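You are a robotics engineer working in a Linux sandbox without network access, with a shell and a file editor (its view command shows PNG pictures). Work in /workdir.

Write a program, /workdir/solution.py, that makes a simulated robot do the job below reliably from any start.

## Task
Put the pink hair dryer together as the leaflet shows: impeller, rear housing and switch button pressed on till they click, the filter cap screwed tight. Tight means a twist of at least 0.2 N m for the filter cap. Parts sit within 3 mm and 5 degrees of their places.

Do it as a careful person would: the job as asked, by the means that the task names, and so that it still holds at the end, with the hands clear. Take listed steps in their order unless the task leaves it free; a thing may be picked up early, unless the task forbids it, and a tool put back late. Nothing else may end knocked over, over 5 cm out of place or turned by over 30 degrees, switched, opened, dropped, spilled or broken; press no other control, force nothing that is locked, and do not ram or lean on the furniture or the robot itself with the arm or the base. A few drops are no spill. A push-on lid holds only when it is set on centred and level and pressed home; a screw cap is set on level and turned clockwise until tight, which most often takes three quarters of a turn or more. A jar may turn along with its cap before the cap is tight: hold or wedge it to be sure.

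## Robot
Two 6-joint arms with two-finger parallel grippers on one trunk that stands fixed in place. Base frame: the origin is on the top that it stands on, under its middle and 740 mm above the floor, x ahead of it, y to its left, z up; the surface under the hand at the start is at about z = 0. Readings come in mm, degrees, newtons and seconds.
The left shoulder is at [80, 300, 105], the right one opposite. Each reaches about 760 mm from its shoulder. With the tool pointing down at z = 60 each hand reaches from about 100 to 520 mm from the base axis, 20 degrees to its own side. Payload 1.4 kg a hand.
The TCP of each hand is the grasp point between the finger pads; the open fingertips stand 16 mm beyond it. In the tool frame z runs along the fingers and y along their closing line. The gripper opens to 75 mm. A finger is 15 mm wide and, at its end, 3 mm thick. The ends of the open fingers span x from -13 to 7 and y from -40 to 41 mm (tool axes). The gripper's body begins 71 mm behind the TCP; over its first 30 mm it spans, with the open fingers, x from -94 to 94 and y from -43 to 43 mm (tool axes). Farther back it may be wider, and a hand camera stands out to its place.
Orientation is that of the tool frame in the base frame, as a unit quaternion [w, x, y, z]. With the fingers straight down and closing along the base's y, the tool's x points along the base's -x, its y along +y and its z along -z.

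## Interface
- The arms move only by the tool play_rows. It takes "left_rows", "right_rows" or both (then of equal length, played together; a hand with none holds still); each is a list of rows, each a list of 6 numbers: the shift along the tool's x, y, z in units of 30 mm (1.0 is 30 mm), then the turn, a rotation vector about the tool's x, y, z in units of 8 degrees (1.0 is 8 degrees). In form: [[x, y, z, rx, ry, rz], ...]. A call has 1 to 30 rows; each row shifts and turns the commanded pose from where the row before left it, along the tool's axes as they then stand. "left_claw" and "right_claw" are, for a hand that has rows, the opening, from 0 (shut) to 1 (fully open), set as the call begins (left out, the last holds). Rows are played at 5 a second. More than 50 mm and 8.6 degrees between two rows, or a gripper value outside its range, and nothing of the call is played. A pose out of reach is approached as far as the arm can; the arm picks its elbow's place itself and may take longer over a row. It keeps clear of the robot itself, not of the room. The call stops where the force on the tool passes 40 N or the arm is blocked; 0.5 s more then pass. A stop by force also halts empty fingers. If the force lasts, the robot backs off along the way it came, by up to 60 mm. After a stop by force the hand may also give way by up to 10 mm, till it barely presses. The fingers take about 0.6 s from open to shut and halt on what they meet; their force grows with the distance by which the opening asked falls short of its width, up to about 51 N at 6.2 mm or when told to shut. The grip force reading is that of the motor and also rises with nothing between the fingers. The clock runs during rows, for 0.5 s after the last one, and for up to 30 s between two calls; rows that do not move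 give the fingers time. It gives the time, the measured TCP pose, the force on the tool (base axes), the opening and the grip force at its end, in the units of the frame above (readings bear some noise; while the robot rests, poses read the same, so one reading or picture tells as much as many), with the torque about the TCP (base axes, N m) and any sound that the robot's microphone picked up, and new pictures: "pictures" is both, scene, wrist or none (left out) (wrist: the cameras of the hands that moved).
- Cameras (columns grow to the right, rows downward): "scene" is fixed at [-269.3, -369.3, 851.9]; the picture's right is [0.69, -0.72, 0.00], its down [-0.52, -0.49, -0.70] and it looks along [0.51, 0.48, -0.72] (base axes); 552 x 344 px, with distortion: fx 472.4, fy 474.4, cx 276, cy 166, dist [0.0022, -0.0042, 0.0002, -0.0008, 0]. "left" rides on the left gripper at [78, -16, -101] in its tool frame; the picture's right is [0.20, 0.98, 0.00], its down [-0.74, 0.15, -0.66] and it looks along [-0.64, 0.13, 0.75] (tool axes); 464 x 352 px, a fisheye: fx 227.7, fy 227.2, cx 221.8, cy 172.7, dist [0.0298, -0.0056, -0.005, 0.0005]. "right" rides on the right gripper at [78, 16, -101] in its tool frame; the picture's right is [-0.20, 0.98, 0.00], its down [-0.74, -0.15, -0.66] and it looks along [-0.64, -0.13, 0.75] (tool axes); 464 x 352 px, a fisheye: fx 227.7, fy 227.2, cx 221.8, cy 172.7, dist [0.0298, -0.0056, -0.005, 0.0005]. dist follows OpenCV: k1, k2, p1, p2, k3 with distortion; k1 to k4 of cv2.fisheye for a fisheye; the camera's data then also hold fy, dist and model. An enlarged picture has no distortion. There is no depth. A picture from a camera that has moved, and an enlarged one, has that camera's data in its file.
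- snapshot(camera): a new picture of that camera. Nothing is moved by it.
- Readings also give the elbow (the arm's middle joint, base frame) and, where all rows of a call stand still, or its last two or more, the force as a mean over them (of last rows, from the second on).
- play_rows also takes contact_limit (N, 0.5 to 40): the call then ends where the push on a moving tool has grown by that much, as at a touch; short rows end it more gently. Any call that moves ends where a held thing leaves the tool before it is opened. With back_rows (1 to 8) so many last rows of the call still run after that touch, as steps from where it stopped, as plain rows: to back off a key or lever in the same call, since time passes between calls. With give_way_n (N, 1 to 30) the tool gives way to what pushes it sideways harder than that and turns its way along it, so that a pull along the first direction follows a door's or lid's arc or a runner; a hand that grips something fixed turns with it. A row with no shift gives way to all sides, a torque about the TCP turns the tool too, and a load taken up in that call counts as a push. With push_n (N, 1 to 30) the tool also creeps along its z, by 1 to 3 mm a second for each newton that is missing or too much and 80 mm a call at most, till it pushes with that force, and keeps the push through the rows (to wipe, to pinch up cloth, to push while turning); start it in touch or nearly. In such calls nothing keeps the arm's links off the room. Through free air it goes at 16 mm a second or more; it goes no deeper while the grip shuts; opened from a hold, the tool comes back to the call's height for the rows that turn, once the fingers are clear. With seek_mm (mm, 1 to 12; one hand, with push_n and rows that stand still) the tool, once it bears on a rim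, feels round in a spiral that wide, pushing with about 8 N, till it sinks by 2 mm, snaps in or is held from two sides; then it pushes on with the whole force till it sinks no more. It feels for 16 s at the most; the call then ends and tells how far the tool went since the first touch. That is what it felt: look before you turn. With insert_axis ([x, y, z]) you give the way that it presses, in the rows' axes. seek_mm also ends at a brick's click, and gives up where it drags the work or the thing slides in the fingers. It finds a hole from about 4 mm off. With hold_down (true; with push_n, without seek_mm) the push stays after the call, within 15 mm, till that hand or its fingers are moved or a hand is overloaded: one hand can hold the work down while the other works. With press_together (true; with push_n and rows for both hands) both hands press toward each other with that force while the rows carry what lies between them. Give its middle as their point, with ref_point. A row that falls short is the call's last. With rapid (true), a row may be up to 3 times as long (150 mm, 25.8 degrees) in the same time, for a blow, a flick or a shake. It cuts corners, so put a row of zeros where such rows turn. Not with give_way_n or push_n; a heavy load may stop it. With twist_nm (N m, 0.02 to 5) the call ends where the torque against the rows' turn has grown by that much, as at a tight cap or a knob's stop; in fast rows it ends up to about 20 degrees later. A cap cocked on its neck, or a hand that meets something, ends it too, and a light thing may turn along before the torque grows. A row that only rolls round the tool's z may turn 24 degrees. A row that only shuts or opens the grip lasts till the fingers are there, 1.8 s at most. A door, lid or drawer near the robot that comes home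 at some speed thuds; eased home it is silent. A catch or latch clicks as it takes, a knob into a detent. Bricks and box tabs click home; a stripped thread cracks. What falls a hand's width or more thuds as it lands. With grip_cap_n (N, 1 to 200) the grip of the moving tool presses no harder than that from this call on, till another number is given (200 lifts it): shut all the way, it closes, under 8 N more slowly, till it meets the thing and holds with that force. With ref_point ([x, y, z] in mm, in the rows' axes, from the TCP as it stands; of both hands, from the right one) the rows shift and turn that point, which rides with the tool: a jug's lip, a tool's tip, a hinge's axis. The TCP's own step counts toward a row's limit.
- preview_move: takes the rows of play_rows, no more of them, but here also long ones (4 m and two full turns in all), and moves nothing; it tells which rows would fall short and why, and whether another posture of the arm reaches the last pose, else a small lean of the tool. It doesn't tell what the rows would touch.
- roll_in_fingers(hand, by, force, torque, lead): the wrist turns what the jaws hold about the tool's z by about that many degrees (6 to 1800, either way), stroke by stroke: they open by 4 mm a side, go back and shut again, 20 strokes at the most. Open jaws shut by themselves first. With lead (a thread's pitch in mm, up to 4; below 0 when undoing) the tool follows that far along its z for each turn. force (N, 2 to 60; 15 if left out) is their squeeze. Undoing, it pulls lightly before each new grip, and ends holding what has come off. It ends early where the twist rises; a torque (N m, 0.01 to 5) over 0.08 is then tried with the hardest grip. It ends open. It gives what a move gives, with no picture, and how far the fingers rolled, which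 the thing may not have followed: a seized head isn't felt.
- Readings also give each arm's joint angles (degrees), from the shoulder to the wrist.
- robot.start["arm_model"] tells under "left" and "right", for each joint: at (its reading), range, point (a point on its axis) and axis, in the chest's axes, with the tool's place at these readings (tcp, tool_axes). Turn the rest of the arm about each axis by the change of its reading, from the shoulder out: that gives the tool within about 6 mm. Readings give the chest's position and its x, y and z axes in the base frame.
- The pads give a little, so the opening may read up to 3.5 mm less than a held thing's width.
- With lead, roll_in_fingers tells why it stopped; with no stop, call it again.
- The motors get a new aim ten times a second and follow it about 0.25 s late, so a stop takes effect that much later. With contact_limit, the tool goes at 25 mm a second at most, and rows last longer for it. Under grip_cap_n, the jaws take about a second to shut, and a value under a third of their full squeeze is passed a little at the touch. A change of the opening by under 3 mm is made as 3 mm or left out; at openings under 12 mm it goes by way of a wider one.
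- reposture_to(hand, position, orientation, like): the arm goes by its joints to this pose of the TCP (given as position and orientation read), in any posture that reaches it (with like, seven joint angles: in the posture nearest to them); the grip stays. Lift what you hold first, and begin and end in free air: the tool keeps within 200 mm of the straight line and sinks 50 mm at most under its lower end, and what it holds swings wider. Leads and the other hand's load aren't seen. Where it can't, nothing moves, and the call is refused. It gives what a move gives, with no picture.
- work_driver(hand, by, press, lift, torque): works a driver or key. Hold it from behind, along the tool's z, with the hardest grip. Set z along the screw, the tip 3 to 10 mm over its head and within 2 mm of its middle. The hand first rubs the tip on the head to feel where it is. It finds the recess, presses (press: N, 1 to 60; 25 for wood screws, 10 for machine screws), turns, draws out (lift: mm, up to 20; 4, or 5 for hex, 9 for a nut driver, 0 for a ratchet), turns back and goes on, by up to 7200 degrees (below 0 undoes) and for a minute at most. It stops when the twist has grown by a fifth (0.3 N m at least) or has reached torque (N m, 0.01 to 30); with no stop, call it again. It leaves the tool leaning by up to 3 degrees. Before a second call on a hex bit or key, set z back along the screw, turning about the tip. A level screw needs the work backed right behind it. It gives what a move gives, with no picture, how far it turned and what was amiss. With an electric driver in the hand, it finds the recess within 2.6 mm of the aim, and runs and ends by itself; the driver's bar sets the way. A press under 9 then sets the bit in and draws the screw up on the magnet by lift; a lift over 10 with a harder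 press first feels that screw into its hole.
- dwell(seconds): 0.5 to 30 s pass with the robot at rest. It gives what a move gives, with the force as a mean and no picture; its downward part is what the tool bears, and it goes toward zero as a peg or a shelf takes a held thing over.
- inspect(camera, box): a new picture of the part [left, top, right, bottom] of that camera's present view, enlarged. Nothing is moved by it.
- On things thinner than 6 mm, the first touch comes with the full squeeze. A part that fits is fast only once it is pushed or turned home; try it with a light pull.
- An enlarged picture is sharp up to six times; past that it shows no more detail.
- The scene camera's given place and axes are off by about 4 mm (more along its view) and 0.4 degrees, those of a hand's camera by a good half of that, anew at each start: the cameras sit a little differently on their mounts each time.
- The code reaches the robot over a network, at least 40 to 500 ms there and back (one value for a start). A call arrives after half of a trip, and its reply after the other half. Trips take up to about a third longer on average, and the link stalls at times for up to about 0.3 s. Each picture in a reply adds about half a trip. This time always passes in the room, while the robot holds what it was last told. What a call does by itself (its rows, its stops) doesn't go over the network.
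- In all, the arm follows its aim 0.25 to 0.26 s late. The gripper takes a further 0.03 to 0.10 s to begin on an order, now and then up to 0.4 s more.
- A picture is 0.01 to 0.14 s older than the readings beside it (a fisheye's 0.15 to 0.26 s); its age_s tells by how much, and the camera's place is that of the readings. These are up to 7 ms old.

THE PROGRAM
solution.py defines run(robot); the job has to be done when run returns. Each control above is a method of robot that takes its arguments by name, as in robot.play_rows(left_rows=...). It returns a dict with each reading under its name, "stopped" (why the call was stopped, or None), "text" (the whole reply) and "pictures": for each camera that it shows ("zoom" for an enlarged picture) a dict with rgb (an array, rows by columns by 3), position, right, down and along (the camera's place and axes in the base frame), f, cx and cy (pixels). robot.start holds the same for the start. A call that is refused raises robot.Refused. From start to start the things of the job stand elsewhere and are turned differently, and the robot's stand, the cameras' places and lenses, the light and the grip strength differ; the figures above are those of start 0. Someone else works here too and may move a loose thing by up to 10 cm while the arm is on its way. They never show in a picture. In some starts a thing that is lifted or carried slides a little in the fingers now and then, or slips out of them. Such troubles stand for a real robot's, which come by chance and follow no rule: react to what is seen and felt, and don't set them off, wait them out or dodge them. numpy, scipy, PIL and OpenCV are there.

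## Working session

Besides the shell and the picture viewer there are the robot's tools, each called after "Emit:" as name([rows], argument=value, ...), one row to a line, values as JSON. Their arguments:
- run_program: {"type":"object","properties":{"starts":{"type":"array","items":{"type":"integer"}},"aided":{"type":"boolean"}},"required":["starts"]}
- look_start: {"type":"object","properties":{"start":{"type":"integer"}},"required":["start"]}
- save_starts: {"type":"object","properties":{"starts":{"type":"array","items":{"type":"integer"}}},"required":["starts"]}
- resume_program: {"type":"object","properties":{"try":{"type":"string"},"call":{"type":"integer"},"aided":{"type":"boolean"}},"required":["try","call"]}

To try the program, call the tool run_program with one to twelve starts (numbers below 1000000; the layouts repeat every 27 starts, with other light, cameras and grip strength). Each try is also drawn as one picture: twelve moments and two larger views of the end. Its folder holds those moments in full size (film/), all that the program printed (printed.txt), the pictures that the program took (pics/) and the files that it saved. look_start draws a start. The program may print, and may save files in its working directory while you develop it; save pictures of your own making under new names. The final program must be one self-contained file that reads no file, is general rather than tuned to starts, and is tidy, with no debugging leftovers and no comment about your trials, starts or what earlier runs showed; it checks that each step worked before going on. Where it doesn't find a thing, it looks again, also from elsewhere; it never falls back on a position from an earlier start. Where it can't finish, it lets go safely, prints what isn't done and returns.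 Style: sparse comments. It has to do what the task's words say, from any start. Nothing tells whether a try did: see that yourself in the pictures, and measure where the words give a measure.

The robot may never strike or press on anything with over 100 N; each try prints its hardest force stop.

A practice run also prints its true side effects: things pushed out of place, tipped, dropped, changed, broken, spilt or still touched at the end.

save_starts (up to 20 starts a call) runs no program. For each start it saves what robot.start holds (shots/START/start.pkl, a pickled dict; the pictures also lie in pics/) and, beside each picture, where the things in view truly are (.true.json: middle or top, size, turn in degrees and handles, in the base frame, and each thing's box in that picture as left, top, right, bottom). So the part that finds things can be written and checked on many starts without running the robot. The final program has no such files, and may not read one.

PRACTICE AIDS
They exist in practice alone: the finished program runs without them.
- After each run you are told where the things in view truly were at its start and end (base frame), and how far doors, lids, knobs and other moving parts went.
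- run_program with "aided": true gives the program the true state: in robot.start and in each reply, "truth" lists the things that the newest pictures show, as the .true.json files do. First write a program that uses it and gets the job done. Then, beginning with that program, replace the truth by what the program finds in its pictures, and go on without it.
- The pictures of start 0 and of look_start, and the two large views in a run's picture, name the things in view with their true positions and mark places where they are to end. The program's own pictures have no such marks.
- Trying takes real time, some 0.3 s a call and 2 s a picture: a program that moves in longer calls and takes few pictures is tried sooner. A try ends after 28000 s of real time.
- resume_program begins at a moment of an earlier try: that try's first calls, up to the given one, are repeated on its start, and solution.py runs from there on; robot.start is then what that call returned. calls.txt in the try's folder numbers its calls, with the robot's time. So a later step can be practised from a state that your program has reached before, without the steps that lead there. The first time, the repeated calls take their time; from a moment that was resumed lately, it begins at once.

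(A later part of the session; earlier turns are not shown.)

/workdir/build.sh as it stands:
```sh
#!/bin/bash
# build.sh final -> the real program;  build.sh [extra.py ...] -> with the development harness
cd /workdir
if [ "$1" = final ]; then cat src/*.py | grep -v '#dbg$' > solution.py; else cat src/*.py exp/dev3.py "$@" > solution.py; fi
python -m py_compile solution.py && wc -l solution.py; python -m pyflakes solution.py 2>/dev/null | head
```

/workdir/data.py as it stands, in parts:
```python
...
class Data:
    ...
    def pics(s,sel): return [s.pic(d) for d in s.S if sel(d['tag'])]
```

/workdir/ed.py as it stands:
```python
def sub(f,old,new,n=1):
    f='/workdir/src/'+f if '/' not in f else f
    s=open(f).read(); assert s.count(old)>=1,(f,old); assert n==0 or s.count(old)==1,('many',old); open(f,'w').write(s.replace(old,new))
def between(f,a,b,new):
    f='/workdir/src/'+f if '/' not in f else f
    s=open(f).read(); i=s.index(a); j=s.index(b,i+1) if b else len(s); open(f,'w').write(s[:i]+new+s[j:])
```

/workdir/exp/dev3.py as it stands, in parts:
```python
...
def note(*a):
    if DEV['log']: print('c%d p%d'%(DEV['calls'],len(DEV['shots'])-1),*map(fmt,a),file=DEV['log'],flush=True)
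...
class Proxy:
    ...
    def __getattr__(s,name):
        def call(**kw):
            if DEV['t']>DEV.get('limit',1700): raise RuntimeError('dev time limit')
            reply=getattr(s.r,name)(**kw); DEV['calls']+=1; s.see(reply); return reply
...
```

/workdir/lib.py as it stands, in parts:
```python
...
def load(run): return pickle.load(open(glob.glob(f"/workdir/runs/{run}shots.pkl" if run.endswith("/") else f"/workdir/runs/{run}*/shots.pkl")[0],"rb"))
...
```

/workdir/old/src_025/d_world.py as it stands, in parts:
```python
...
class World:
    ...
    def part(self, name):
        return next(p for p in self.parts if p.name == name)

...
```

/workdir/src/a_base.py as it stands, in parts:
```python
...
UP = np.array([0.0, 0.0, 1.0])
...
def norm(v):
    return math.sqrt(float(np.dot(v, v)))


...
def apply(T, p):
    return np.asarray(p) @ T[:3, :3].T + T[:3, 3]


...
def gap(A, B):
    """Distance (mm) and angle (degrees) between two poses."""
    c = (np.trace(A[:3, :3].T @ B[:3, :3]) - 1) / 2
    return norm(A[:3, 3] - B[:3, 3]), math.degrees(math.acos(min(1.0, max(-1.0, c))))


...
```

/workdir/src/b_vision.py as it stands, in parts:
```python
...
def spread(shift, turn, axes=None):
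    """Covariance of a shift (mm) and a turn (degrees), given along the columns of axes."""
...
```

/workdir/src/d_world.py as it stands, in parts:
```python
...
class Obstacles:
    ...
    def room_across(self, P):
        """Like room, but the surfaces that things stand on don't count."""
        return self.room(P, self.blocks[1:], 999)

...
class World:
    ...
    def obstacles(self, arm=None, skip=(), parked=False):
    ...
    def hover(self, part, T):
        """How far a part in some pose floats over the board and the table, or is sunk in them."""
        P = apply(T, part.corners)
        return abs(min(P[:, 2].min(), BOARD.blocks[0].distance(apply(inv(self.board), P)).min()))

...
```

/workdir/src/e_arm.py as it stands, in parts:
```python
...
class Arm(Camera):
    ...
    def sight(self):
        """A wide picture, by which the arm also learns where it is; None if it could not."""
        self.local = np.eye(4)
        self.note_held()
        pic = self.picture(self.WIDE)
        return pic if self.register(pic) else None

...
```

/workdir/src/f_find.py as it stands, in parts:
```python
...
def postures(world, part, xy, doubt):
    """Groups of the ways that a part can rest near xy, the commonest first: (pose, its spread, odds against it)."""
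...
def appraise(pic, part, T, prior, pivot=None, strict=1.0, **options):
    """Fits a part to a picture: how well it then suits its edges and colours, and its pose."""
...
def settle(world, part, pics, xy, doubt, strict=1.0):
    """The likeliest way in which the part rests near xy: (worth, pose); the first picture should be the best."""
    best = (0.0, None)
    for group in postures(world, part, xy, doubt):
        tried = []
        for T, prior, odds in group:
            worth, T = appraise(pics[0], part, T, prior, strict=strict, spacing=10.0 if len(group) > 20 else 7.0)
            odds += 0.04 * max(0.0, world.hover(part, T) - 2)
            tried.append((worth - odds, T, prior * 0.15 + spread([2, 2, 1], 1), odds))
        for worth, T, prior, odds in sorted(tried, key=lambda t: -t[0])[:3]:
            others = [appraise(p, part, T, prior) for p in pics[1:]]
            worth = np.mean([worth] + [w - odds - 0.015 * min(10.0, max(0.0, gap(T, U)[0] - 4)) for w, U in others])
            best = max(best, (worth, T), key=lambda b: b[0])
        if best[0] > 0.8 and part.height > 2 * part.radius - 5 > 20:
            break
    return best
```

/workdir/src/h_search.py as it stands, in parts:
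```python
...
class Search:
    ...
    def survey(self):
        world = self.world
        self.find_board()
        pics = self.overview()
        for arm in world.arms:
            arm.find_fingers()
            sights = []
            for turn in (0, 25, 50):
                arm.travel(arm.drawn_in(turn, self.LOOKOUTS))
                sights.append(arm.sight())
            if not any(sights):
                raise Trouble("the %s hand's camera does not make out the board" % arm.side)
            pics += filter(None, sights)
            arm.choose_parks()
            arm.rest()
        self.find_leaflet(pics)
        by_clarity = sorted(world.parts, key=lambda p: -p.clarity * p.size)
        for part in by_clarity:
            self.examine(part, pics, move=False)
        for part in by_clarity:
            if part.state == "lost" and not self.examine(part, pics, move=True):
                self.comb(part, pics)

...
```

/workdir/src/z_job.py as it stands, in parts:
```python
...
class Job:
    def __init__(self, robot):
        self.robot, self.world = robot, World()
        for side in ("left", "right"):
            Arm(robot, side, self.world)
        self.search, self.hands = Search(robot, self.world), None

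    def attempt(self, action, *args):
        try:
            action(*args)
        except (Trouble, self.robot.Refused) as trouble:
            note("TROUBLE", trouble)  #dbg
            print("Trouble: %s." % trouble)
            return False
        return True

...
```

```bash
cd /workdir && cat > t55.py <<'E'
import pickle,numpy as np
R=pickle.load(open('examines.pkl','rb'))
def old(h): return (h['first']+h['second'])/2 if 'second' in h else h['first']
def mk(cap,pen,free,wres):
    def f(h):
        w=h['first']
        if 'second' in h:
            k=0.5 if not wres else min(0.5,max(0.25,h['res2']/(h['res']+h['res2'])))
            w=max(w*(1-k)+k*h['second'],w-cap)
        return w-pen*max(0,h['sunk']-free)
    return f
def ev(name,f,verbose=False):
    T=[];F=[]
    for e in R:
        h=max(e['H'],key=f); w=f(h)
        if e['near']<28: T.append((w,h['err']<12,e,h))
        elif h['err']>20: F.append((w,e,h))
    print(name,'true',len(T),'missed',sum(t[0]<0.68 for t in T),'<.75',sum(t[0]<0.75 for t in T),'wrongpose',sum(t[0]>=.68 and not t[1] for t in T),'| false',len(F),'>.68',sum(x[0]>=.68 for x in F),'>.62',sum(x[0]>=.62 for x in F))
    d=lambda e,h:'%d/%d p%d %s %s first %.2f second %.2f sunk %.0f err %.0f tilt %.0f/%s res %.2f %.2f %s %s'%(e['run'],e['start'],e['pic'],e['name'],e['move'][0],h['first'],h.get('second',-1),h['sunk'],h['err'],h['tilt'],h['ttilt'],h['res'],h.get('res2',0),h['cam'],h.get('cam2'))
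    if verbose:
        for w,ok,e,h in sorted(T,key=lambda t:t[0]):
            if w<0.72 or not ok: print('  T %.2f'%w,d(e,h))
        for w,e,h in sorted(F,key=lambda t:-t[0])[:22]: print('  F %.2f'%w,d(e,h))
ev('old',old)
for a in ((9,0.03,4,0),(0.2,0.03,4,0),(0.15,0.03,4,0),(0.1,0.03,4,0),(9,0.03,4,1),(0.2,0.03,4,1),(0.2,0.05,3,0)): ev(str(a),mk(*a))
ev('v',mk(0.2,0.03,4,0),True)
E
python t55.py
```

```text
old true 576 missed 47 <.75 66 wrongpose 11 | false 552 >.68 26 >.62 65
(9, 0.03, 4, 0) true 576 missed 47 <.75 66 wrongpose 11 | false 552 >.68 2 >.62 7
(0.2, 0.03, 4, 0) true 576 missed 40 <.75 55 wrongpose 11 | false 552 >.68 2 >.62 7
(0.15, 0.03, 4, 0) true 576 missed 40 <.75 50 wrongpose 11 | false 552 >.68 2 >.62 7
(0.1, 0.03, 4, 0) true 576 missed 40 <.75 50 wrongpose 11 | false 552 >.68 2 >.62 8
(9, 0.03, 4, 1) true 576 missed 47 <.75 60 wrongpose 11 | false 552 >.68 2 >.62 7
(0.2, 0.03, 4, 1) true 576 missed 44 <.75 54 wrongpose 11 | false 552 >.68 2 >.62 7
(0.2, 0.05, 3, 0) true 576 missed 40 <.75 55 wrongpose 11 | false 552 >.68 2 >.62 7
v true 576 missed 40 <.75 55 wrongpose 11 | false 552 >.68 2 >.62 7
  T 0.16 28/91 p23 lint filter F first 0.27 second 0.06 sunk -63 err 22 tilt 0/30 res 0.38 0.37 scene left
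  T 0.17 25/56 p435 switch button T first -0.04 second 0.39 sunk -77 err 7 tilt 90/0 res 0.97 0.36 left scene
  T 0.22 28/88 p161 heater core F first 0.22 second -1.00 sunk -26 err 2 tilt 91/90 res 0.44 0.00 scene None
  T 0.24 26/64 p25 lint filter F first 0.29 second 0.18 sunk -63 err 20 tilt 0/30 res 0.38 0.37 scene left
  T 0.25 28/88 p44 heater core F first 0.25 second -1.00 sunk -26 err 13 tilt 90/90 res 0.44 0.00 scene None
  T 0.28 28/88 p348 heater core F first 0.28 second -1.00 sunk -28 err 12 tilt 90/90 res 0.44 0.00 scene None
  T 0.29 28/88 p275 heater core F first 0.29 second -1.00 sunk -10 err 24 tilt 0/90 res 0.44 0.00 scene None
  T 0.34 25/56 p28 switch button F first 0.34 second -1.00 sunk -63 err 1 tilt 0/0 res 0.36 0.00 scene None
  T 0.40 21/6 p24 dryer motor F first 0.40 second -1.00 sunk -5 err 19 tilt 121/0 res 0.46 0.00 left None
  T 0.46 21/0 p23 lint filter F first 0.60 second 0.31 sunk -92 err 17 tilt 34/36 res 0.39 0.48 left scene
  T 0.54 25/61 p44 heater core F first 0.54 second -1.00 sunk -26 err 2 tilt 90/90 res 0.37 0.00 scene None
  T 0.61 25/56 p225 switch button F first 0.24 second 0.99 sunk -76 err 1 tilt 0/0 res 0.36 0.31 scene right
  T 0.61 25/56 p417 switch button F first 0.24 second 0.98 sunk -76 err 1 tilt 0/0 res 0.36 0.31 scene right
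  T 0.62 25/56 p377 switch button F first 0.24 second 0.99 sunk -76 err 1 tilt 0/0 res 0.36 0.31 scene right
  T 0.62 25/56 p205 switch button F first 0.24 second 1.00 sunk -76 err 1 tilt 0/0 res 0.36 0.31 scene right
  T 0.62 25/56 p184 switch button F first 0.24 second 1.00 sunk -76 err 1 tilt 0/0 res 0.36 0.31 scene right
  T 0.62 25/56 p302 switch button F first 0.24 second 1.00 sunk -76 err 1 tilt 0/0 res 0.36 0.32 scene right
  T 0.62 25/56 p415 switch button F first 0.24 second 1.00 sunk -76 err 1 tilt 0/0 res 0.36 0.32 scene right
  T 0.62 25/56 p395 switch button F first 0.25 second 1.00 sunk -76 err 1 tilt 0/0 res 0.36 0.31 scene right
  T 0.62 25/56 p393 switch button F first 0.24 second 1.00 sunk -76 err 1 tilt 0/0 res 0.36 0.32 scene right
  T 0.62 25/56 p351 switch button F first 0.25 second 1.00 sunk -76 err 1 tilt 0/0 res 0.36 0.31 scene right
  T 0.62 25/56 p322 switch button F first 0.24 second 1.00 sunk -76 err 1 tilt 0/0 res 0.36 0.32 scene right
  T 0.62 25/56 p324 switch button F first 0.24 second 1.00 sunk -76 err 1 tilt 0/0 res 0.36 0.31 scene right
  T 0.63 25/56 p163 switch button F first 0.24 second 1.01 sunk -76 err 1 tilt 0/0 res 0.36 0.31 scene right
  T 0.63 25/56 p347 switch button F first 0.25 second 1.00 sunk -76 err 1 tilt 0/0 res 0.36 0.32 scene right
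  T 0.63 25/56 p306 switch button F first 0.25 second 1.00 sunk -76 err 1 tilt 0/0 res 0.36 0.31 scene right
  T 0.63 25/56 p373 switch button F first 0.25 second 1.01 sunk -76 err 1 tilt 0/0 res 0.36 0.32 scene right
  T 0.63 25/54 p22 lint filter F first 0.63 second -1.00 sunk -90 err 13 tilt 34/36 res 0.39 0.00 left None
  T 0.65 24/29 p28 switch button F first 0.65 second -1.00 sunk -63 err 2 tilt 0/0 res 0.36 0.00 scene None
  T 0.66 25/56 p144 switch button F first 0.24 second 1.07 sunk -76 err 1 tilt 0/0 res 0.36 0.31 scene right
  T 0.66 25/56 p336 switch button F first 0.34 second 0.99 sunk -76 err 1 tilt 0/0 res 0.36 0.32 scene right
  T 0.66 25/56 p361 switch button F first 0.34 second 0.99 sunk -76 err 1 tilt 0/0 res 0.36 0.32 scene right
  T 0.67 25/56 p283 switch button F first 0.25 second 1.08 sunk -76 err 1 tilt 0/0 res 0.36 0.31 scene right
  T 0.67 25/56 p429 switch button F first 0.35 second 0.98 sunk -76 err 1 tilt 0/0 res 0.36 0.31 scene right
  T 0.67 25/56 p287 switch button F first 0.24 second 1.10 sunk -76 err 1 tilt 0/0 res 0.36 0.31 scene right
  T 0.67 28/75 p29 lint filter F first 0.67 second -1.00 sunk -73 err 16 tilt 0/0 res 0.29 0.00 scene None
  T 0.67 25/56 p314 switch button F first 0.35 second 0.99 sunk -76 err 1 tilt 0/0 res 0.36 0.32 scene right
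  T 0.67 25/56 p407 switch button F first 0.35 second 1.00 sunk -76 err 1 tilt 0/0 res 0.36 0.32 scene right
  T 0.68 25/56 p155 switch button F first 0.35 second 1.01 sunk -76 err 1 tilt 0/0 res 0.36 0.31 scene right
  T 0.68 25/56 p295 switch button F first 0.37 second 0.99 sunk -76 err 1 tilt 0/0 res 0.36 0.32 scene right
  T 0.68 25/56 p385 switch button F first 0.36 second 1.00 sunk -76 err 1 tilt 0/0 res 0.36 0.32 scene right
  T 0.68 28/81 p30 lint filter T first 0.68 second -1.00 sunk -78 err 1 tilt 35/36 res 0.95 0.00 left None
  T 0.68 25/56 p216 switch button F first 0.36 second 1.01 sunk -76 err 1 tilt 0/0 res 0.36 0.32 scene right
  T 0.68 25/56 p175 switch button F first 0.36 second 1.01 sunk -76 err 1 tilt 0/0 res 0.36 0.32 scene right
  T 0.68 25/56 p195 switch button F first 0.36 second 1.01 sunk -76 err 1 tilt 0/0 res 0.36 0.32 scene right
  T 0.70 24/47 p20 mica liner F first 0.78 second 0.61 sunk -66 err 5 tilt 91/90 res 0.34 0.25 left right
  T 0.70 28/77 p15 mica liner F first 0.70 second -1.00 sunk -66 err 2 tilt 0/0 res 0.35 0.00 scene None
  T 0.72 25/54 p28 lint filter T first 0.72 second -1.00 sunk -78 err 4 tilt 36/36 res 0.94 0.00 left None
  T 0.79 24/25 p33 lint filter F first 0.79 second -1.00 sunk -57 err 13 tilt 1/0 res 0.51 0.00 right None
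  T 0.79 24/35 p26 lint filter F first 0.83 second 0.75 sunk -38 err 15 tilt 1/0 res 0.43 0.43 left scene
  T 0.82 25/62 p162 rear housing F first 0.74 second 0.89 sunk -41 err 14 tilt 0/0 res 0.37 0.44 left right
  T 0.83 25/73 p16 mica liner F first 0.81 second 0.85 sunk -46 err 14 tilt 1/0 res 0.51 0.49 left scene
  T 0.84 25/62 p14 rear housing F first 0.79 second 0.89 sunk -44 err 15 tilt 0/0 res 0.38 0.44 left right
  T 0.89 25/62 p22 mica liner F first 0.83 second 0.94 sunk -27 err 13 tilt 1/0 res 0.54 0.36 left scene
  T 0.92 24/35 p16 mica liner F first 0.88 second 0.96 sunk -27 err 13 tilt 1/0 res 0.54 0.44 left right
  T 0.94 25/62 p35 dryer impeller F first 1.05 second 0.84 sunk -52 err 14 tilt 0/0 res 0.41 0.37 left scene
  T 0.95 24/35 p14 rear housing F first 1.00 second 0.91 sunk -44 err 17 tilt 1/0 res 0.38 0.41 left scene
  T 1.01 25/62 p36 switch button F first 1.01 second -1.00 sunk -29 err 14 tilt 0/0 res 0.43 0.00 left None
  T 1.03 21/6 p14 rear housing F first 0.99 second 1.07 sunk -30 err 12 tilt 0/0 res 0.49 0.40 right scene
  F 0.84 24/25 p36 dryer impeller F first 0.84 second -1.00 sunk -73 err 299 tilt 137/0 res 0.27 0.00 scene None
  F 0.74 25/78 p25 lint filter F first 0.74 second 0.74 sunk -49 err 29 tilt 2/0 res 0.36 0.33 scene right
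  F 0.68 24/44 p20 filter cap F first 0.68 second -1.00 sunk -73 err 32 tilt 2/0 res 0.35 0.00 right None
  F 0.68 21/4 p31 lint filter F first 0.72 second 0.63 sunk -53 err 20 tilt 2/0 res 0.32 0.29 right scene
  F 0.66 24/25 p29 heater core F first 0.66 second -1.00 sunk -83 err 433 tilt 18/0 res 0.27 0.00 scene None
  F 0.64 25/56 p228 switch button F first 0.64 second -1.00 sunk -76 err 491 tilt 86/0 res 0.30 0.00 scene None
  F 0.64 24/25 p24 heater core F first 0.64 second -1.00 sunk -74 err 428 tilt 42/0 res 0.28 0.00 scene None
  F 0.59 28/85 p27 dryer impeller F first 0.72 second -1.00 sunk 8 err 429 tilt 0/0 res 0.34 0.00 right None
  F 0.58 26/57 p19 heater core F first 0.58 second -1.00 sunk -126 err 196 tilt 26/0 res 0.40 0.00 scene None
  F 0.57 28/79 p21 filter cap F first 0.84 second 0.03 sunk 6 err 201 tilt 77/15 res 0.50 0.40 right left
  F 0.54 28/79 p26 dryer motor F first 0.54 second -1.00 sunk -87 err 543 tilt 15/0 res 0.28 0.00 scene None
  F 0.54 28/88 p267 heater core T first 0.49 second 0.58 sunk 0 err 502 tilt 0/90 res 0.93 0.36 right scene
  F 0.52 24/25 p30 dryer motor F first 0.52 second -1.00 sunk -86 err 542 tilt 16/0 res 0.27 0.00 scene None
  F 0.52 28/88 p496 heater core F first 0.72 second 0.19 sunk -1 err 478 tilt 93/90 res 0.99 0.35 right scene
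  F 0.50 25/56 p430 switch button F first 0.50 second -1.00 sunk -44 err 351 tilt 90/0 res 0.32 0.00 scene None
  F 0.49 24/47 p17 rear housing F first 0.56 second 0.41 sunk 4 err 428 tilt 179/180 res 0.46 0.37 scene right
  F 0.49 28/88 p259 heater core F first 0.68 second 0.46 sunk 7 err 513 tilt 91/90 res 0.65 0.36 right scene
  F 0.48 28/88 p96 heater core T first 0.56 second 0.55 sunk 7 err 511 tilt 92/90 res 0.93 0.36 right scene
  F 0.47 28/88 p89 heater core F first 0.78 second 0.39 sunk 8 err 510 tilt 89/90 res 0.65 0.36 right scene
  F 0.47 28/88 p131 heater core F first 0.65 second 0.30 sunk 2 err 416 tilt 86/90 res 0.55 0.37 right scene
  F 0.47 25/73 p28 heater core F first 0.41 second 0.54 sunk 1 err 436 tilt 0/0 res 0.43 0.39 right scene
  F 0.47 25/56 p147 switch button F first 0.47 second -1.00 sunk -73 err 488 tilt 86/0 res 0.30 0.00 scene None
```

```bash
cd /workdir && sed -n '/^class Part/,$p' src/c_models.py; grep -n 'last_seen' src/*.py exp/dev3.py | cut -c1-170
```

```text
class Part:
    """A part in its own frame: z along its axis, from its underside."""
    name: str
    shape: Shape
    tubes: list             # (outer r, inner r, from z, to z) that fill its room
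    paint: dict             # its materials, the main one first
    clarity: float          # the share of its edges that a picture usually bears out
    grips: list             # the first is for putting it in
    squeeze: float
    mouth: float            # heights of its underside in the body's frame: where it enters,
    release: float          # where the fingers' travel ends
    seat: float             # and where it belongs
    snaps: bool = False
    screws: bool = False
    snug: bool = False
    on_stem: bool = False
    hue: float = 0.6        # the share of its outline that should show its paint
    fold: int = 0           # its count of blades or plates
    lying: float = 90       # its tilt when it has fallen over
    reversible: bool = False
    crown: tuple = None     # (r, z) of the spot to push on, if not the middle of its top
    T: np.ndarray = None
    state: str = "lost"     # or loose, held, set (on the dryer, but not yet fast), home
    last_seen: np.ndarray = None

    def __post_init__(self):
        self.radius, self.height = max(t[0] for t in self.tubes), max(t[3] for t in self.tubes)
        self.size = math.hypot(self.radius, self.height / 2)
        self.colour = next(iter(self.paint))
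        a = np.arange(12) * math.pi / 6
        self.corners = np.array([(r * math.cos(b), r * math.sin(b), z) for r, _, *ends in self.tubes for z in ends for b in a])

    @property
    def middle(self):
        return apply(self.T, UP * self.height / 2)

    @property
    def tilt(self):
        return angle(self.T[:3, 2], UP)

    def flipped(self, T):
        return T @ pose(rot_y(180), UP * self.height)

    def rest_at(self, T):
        self.T, self.state = self.flipped(T) if self.reversible and T[2, 2] < 0 else T, "loose"

    def lose(self):
        self.last_seen, self.T, self.state = self.middle, None, "lost"


def make_parts():
    """The parts in the leaflet's order."""
    liner = Shape([[(23, 0, 1, 0), (25.5, 0, 1, 1), (25.5, 60, 1, 0), (23, 60, 1, 0), (23, 0, 0, 0)]])
    motor = Shape([[(21, 0, 0, 0), (25.5, 0, 1, 1), (25.5, 11.3, 1, 0), (21, 11.3, 1, 0), (21, 0, 0, 0)],
                   [(0, 0, 0, 0), (12, 0, 0, 1), (12, 34.4, 1, 0), (10.5, 36, 1, 0), (2, 36, 0, 1), (2, 46, 1, 0),
                    (0, 46, 0, 0)]])
    housing = Shape([[(30.3, 0, 0, 0), (34.5, 0, 1, 1), (34.5, 16.5, 0, 1), (31.7, 51.8, 1, 1), (27.7, 62, 0, 0),
                      (26, 62, 1, 1), (26, 76, 1, 0), (22, 76, 1, 0), (22, 66, 0, 0), (0, 66, 0, 0)]])
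    lint = Shape([[(0, 0, 0, 0), (20.9, 0.2, 1, 1), (20.9, 15.8, 1, 0), (0, 15.8, 0, 0)]])
    cap = Shape([[(26.3, 0, 1, 0), (29.8, 0, 1, 1), (29.8, 20, 1, 0), (26.3, 20, 1, 0), (0, 20, 0, 0)]])
    button = Shape([[(0, 8, 0, 0), (3, 8, 0, 0), (3, 1.4, 1.5, 0), (4.4, 0, 0, 0), (9, 0, 1, 1), (9, 14, 1, 1),
                     (7, 16, 1, 0), (0, 16, 0, 0)]])
    return [
        Part("mica liner", liner, [(25.5, 23, 0, 60)], {"olive": 1, "black": 0.6}, 0.68,
             [Grip(54, 51), Grip(36, 51)], 25, 82, 41, 12, snug=True, reversible=True, crown=(23, 60)),
        Part("heater core", heater_shape(), [(22, 0, 0, 43), (8, 0, 43, 57)], {"olive": 1, "white": 0.7, "black": 0.3}, 0.65,
             [Grip(54, 16), Grip(26, 44)], 30, 72, 24, 12, hue=0.45, fold=4),
        Part("dryer motor", motor, [(25.5, 0, 0, 11.3), (12, 0, 11.3, 36), (2, 0, 36, 46)], {"black": 1, "white": 0.5}, 0.68,
             [Grip(27, 24), Grip(6, 51)], 40, 82, 72, 72, snug=True, lying=122),
        Part("dryer impeller", impeller_shape(), [(25.5, 0, 0, 11), (9, 0, 11, 22)], {"white": 1}, 0.5,
             [Grip(22, 18), Grip(5, 50)], 50, 118, 112, 108, snaps=True, fold=7, lying=143),
        Part("rear housing", housing, [(34.5, 0, 0, 52), (31, 0, 52, 62), (26, 0, 62, 76)], {"pink": 1}, 0.66,
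             [Grip(73, 52), Grip(36, 66)], 50, 82, 74, 72, snaps=True, lying=93, crown=(0, 66)),
        Part("lint filter", lint, [(21, 0, 0, 16)], {"teal": 1}, 0.78,
             [Grip(17, 42), Grip(12, 42), Grip(8, 42)], 5, 148, 141, 137, reversible=True),
        Part("filter cap", cap, [(30, 0, 0, 20)], {"white": 1}, 0.82,
             [Grip(14, 60), Grip(8, 60)], 40, 148, 141, 138, screws=True),
        Part("switch button", button, [(9, 0, 0, 16)], {"black": 1}, 0.74,
             [Grip(13, 18), Grip(11, 18, 3.5), Grip(5, 18, 3.5)], 50, 68, 61, 60, snaps=True, on_stem=True)]


BOARD, BODY, LEAFLET = board_shape(), body_shape(), leaflet_shape()
STEM = Shape([[(3, 59.6, 1, 2), (3, 67.3, 1, 0), (2.3, 68, 1, 0), (0, 68, 0, 0)]])
WALL = [box(-1500, 1500, 358, 900, -100, 1500), box(-1500, 1500, 342, 900, 150, 1500)]     # and what hangs on it
BODY_TUBES = [(38, 0, 0, 12), (34.5, 25.8, 12, 73), (30, 25.8, 73, 82)]
BODY_BLOCKS = [box(30, 150, -15, 15, 36, 60), box(103, 127, -25, 25, 0, 46)]

FINGER = [(16, -5, 0, 3), (8, -13, 0, 4.5), (0, -21, 0, 6), (-14, -34, 0.5, 9), (-28, -47, 2, 15),
          (-45, -72, 3.5, 23), (-60, -100, 4.5, 30)]
PAD, TIP = vec(-1, 0, 10), vec(7, 0, 16)


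def finger_corners(width, side, sections):
    """FINGER's sections are (z, x of the slanted edge, inner y, outer y); the straight edge is at x = 7."""
    return [(x, side * (width / 2 + y), z) for z, x0, y0, y1 in sections for x in (x0, 7) for y in (y0, y1)]


def finger_edges(tool, width):
    """Points close together along the edges of the fingers, as balls of no size."""
    sections = np.vstack([np.linspace(a, b, 4, endpoint=False) for a, b in zip(FINGER, FINGER[1:])])
    return np.pad(apply(tool, [p for side in (-1, 1) for p in finger_corners(width, side, sections)]), ((0, 0), (0, 1)))


def finger_outline(width):
    """What the hand's own camera sees of the edges of its fingers."""
    lines = []
    for side in (-1, 1):
        v = [(x, side * (width / 2 + y), z) for x, y, z in (
            (6.3, 7.2, -11), (6.3, 2.4, 15.6), (5.3, 0.1, 16), (-5.3, -0.1, 14.9), (-27.7, 0.5, -10))]
        lines += zip(v, v[1:], (1, 3, 3, 1))
    return Shape(lines=lines)


@lru_cache(maxsize=None)
def hand_shape(width):
    blocks = [box(-100, 6, -43, 43, -87, -63)]
    for side in (-1, 1):
        blocks += [Hull(finger_corners(width, side, FINGER[:4])), Hull(finger_corners(width, side, FINGER[3:]))]
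    return Shape(blocks=blocks)


@lru_cache(maxsize=None)
def hand_balls(width, sign):
    """Balls (x, y, z, r in the tool frame) that cover the hand."""
    balls = []
    for side in (-1, 1):
        for z, x0, y0, y1 in FINGER:
            r = 0.05 * (16 - z)
            balls += [(x, side * (width / 2 + y), z, r) for x in np.linspace(x0, 7, 3 if z > -20 else 5) for y in (y0, y1)]
    balls += [(x, y, -76, 17) for x in (-92, -60, -30, -2) for y in (-36, 0, 36)]
    balls += [(-44, 0, z, 37) for z in (-110, -145, -180)]
    balls += [(*CAMERA_BOX * (1, sign, 1), 24), (52, -12 * sign, -120, 18), (18, 0, -124, 18)]
    return np.array(balls, float)
src/c_models.py:80:    last_seen: np.ndarray = None
src/c_models.py:104:        self.last_seen, self.T, self.state = self.middle, None, "lost"
src/f_find.py:91:    if part.last_seen is not None:
src/f_find.py:92:        worth *= 0.5 + 0.7 / (1 + (np.linalg.norm((P - part.last_seen)[:, :2], axis=1) / 200) ** 4)
src/h_search.py:71:            part.last_seen = None
src/h_search.py:77:                  and (p.last_seen is None or norm(p.middle - p.last_seen) > 6)]
src/h_search.py:103:            return seen + (0 if part.last_seen is None else norm(point - part.last_seen) / 200)
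src/i_work.py:312:        if part.last_seen is None or norm((part.last_seen - world.home(part)[:3, 3])[:2]) > 30:
src/z_job.py:43:        strayed = [p for p in self.world.parts if p.state == "lost" and p.last_seen is not None]
exp/dev3.py:28:    return copy.deepcopy(dict(board=w.board,body=w.body,parts=[{k:getattr(p,k) for k in('T','state','last_seen')} for p in w.parts],scene=dict(fixed=sc.fix
```

```bash
cd /workdir && cat > e1.py <<'E'
from ed import *
sub('c_models.py','''    last_seen: np.ndarray = None
''','''    last_seen: np.ndarray = None
    missed_at: tuple = ()
''')
sub('c_models.py','''        self.last_seen, self.T, self.state = self.middle, None, "lost"
''','''        self.last_seen, self.T, self.state = self.middle, None, "lost"
        self.missed_at += (self.last_seen,)

    def often_missed(self, point):
        return sum(norm((point - p)[:2]) < 25 for p in self.missed_at) > 1
''')
sub('h_search.py','''                arm.sight()
            views = self.close_ups''','''                arm.sight()
            elif part.often_missed(point):
                continue
            views = self.close_ups''')
between('f_find.py','''    best = (0.0, None)
    for group in postures''','''        if best[0] > 0.8 and''','''    best, things = (0.0, None), world.obstacles(skip=[part])
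    for group in postures(world, part, xy, doubt):
        tried = []
        for T, prior, odds in group:
            worth, T = appraise(pics[0], part, T, prior, strict=strict, spacing=10.0 if len(group) > 20 else 7.0)
            overlap = -things.room_across(apply(T, np.vstack([part.corners, UP * part.height / 2]))).min()
            odds += 0.04 * max(0.0, world.hover(part, T) - 2) + 0.03 * max(0.0, overlap - 5)
            tried.append((worth - odds, T, prior * 0.15 + spread([2, 2, 1], 1), odds))
        for worth, T, prior, odds in sorted(tried, key=lambda t: -t[0])[:3]:
            others = [appraise(p, part, T, prior) for p in pics[1:]]
            mean = np.mean([worth] + [w - odds - 0.015 * min(10.0, max(0.0, gap(T, U)[0] - 4)) for w, U in others])
            best = max(best, (max(mean, worth - 0.18), T), key=lambda b: b[0])
''')
E
python e1.py; tail -22 src/f_find.py; grep -n 'settle(' src/*.py | cut -c1-190
```

```text
    colour = colour_match(pic, part, T)
    pic.dbg = fit.score, colour, fit.seen  #dbg
    return fit.score / part.clarity * min(1.0, max(0.0, colour / (strict * part.hue))) * min(1.0, fit.seen / (strict * 0.45)), T


def settle(world, part, pics, xy, doubt, strict=1.0):
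    """The likeliest way in which the part rests near xy: (worth, pose); the first picture should be the best."""
    best, things = (0.0, None), world.obstacles(skip=[part])
    for group in postures(world, part, xy, doubt):
        tried = []
        for T, prior, odds in group:
            worth, T = appraise(pics[0], part, T, prior, strict=strict, spacing=10.0 if len(group) > 20 else 7.0)
            overlap = -things.room_across(apply(T, np.vstack([part.corners, UP * part.height / 2]))).min()
            odds += 0.04 * max(0.0, world.hover(part, T) - 2) + 0.03 * max(0.0, overlap - 5)
            tried.append((worth - odds, T, prior * 0.15 + spread([2, 2, 1], 1), odds))
        for worth, T, prior, odds in sorted(tried, key=lambda t: -t[0])[:3]:
            others = [appraise(p, part, T, prior) for p in pics[1:]]
            mean = np.mean([worth] + [w - odds - 0.015 * min(10.0, max(0.0, gap(T, U)[0] - 4)) for w, U in others])
            best = max(best, (max(mean, worth - 0.18), T), key=lambda b: b[0])
        if best[0] > 0.8 and part.height > 2 * part.radius - 5 > 20:
            break
    return best
src/f_find.py:173:def settle(world, part, pics, xy, doubt, strict=1.0):
src/h_search.py:144:                best = max(best, (*settle(world, part, views, point, 8), views, point), key=lambda b: b[0])
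src/h_search.py:149:        if worth < 0.68 or worth < 0.85 and any(settle(world, p, views, point, 8)[0] > worth for p in rivals):
src/i_work.py:48:            other, T = settle(self.world, part, [pic], part.middle, doubt, strict=0.5)
src/i_work.py:136:        worth, T = settle(self.world, part, [arm.zoom(part.middle, part.size + 22)], part.middle, 4)
```

```bash
cd /workdir && cat > e1.py <<'E'
from ed import *
sub('f_find.py','best, things = (0.0, None), world','best, things = (-math.inf, None), world')
sub('z_job.py','''        except (Trouble, self.robot.Refused) as trouble:
            note("TROUBLE", trouble)  #dbg
''','''        except Exception as trouble:
            note("TROUBLE", trouble if isinstance(trouble, Trouble) else "UNEXPECTED " + traceback.format_exc())  #dbg
''')
sub('z_job.py','self.robot, self.world = robot, World()','self.world = World()')
sub('exp/dev3.py',"raise RuntimeError('dev time limit')","raise SystemExit('dev time limit')")
sub('exp/dev3.py',"('T','state','last_seen')","('T','state','last_seen','missed_at')")
E
python e1.py; grep -n 'self.robot' src/z_job.py; ./build.sh
```

```text
2542 solution.py
```

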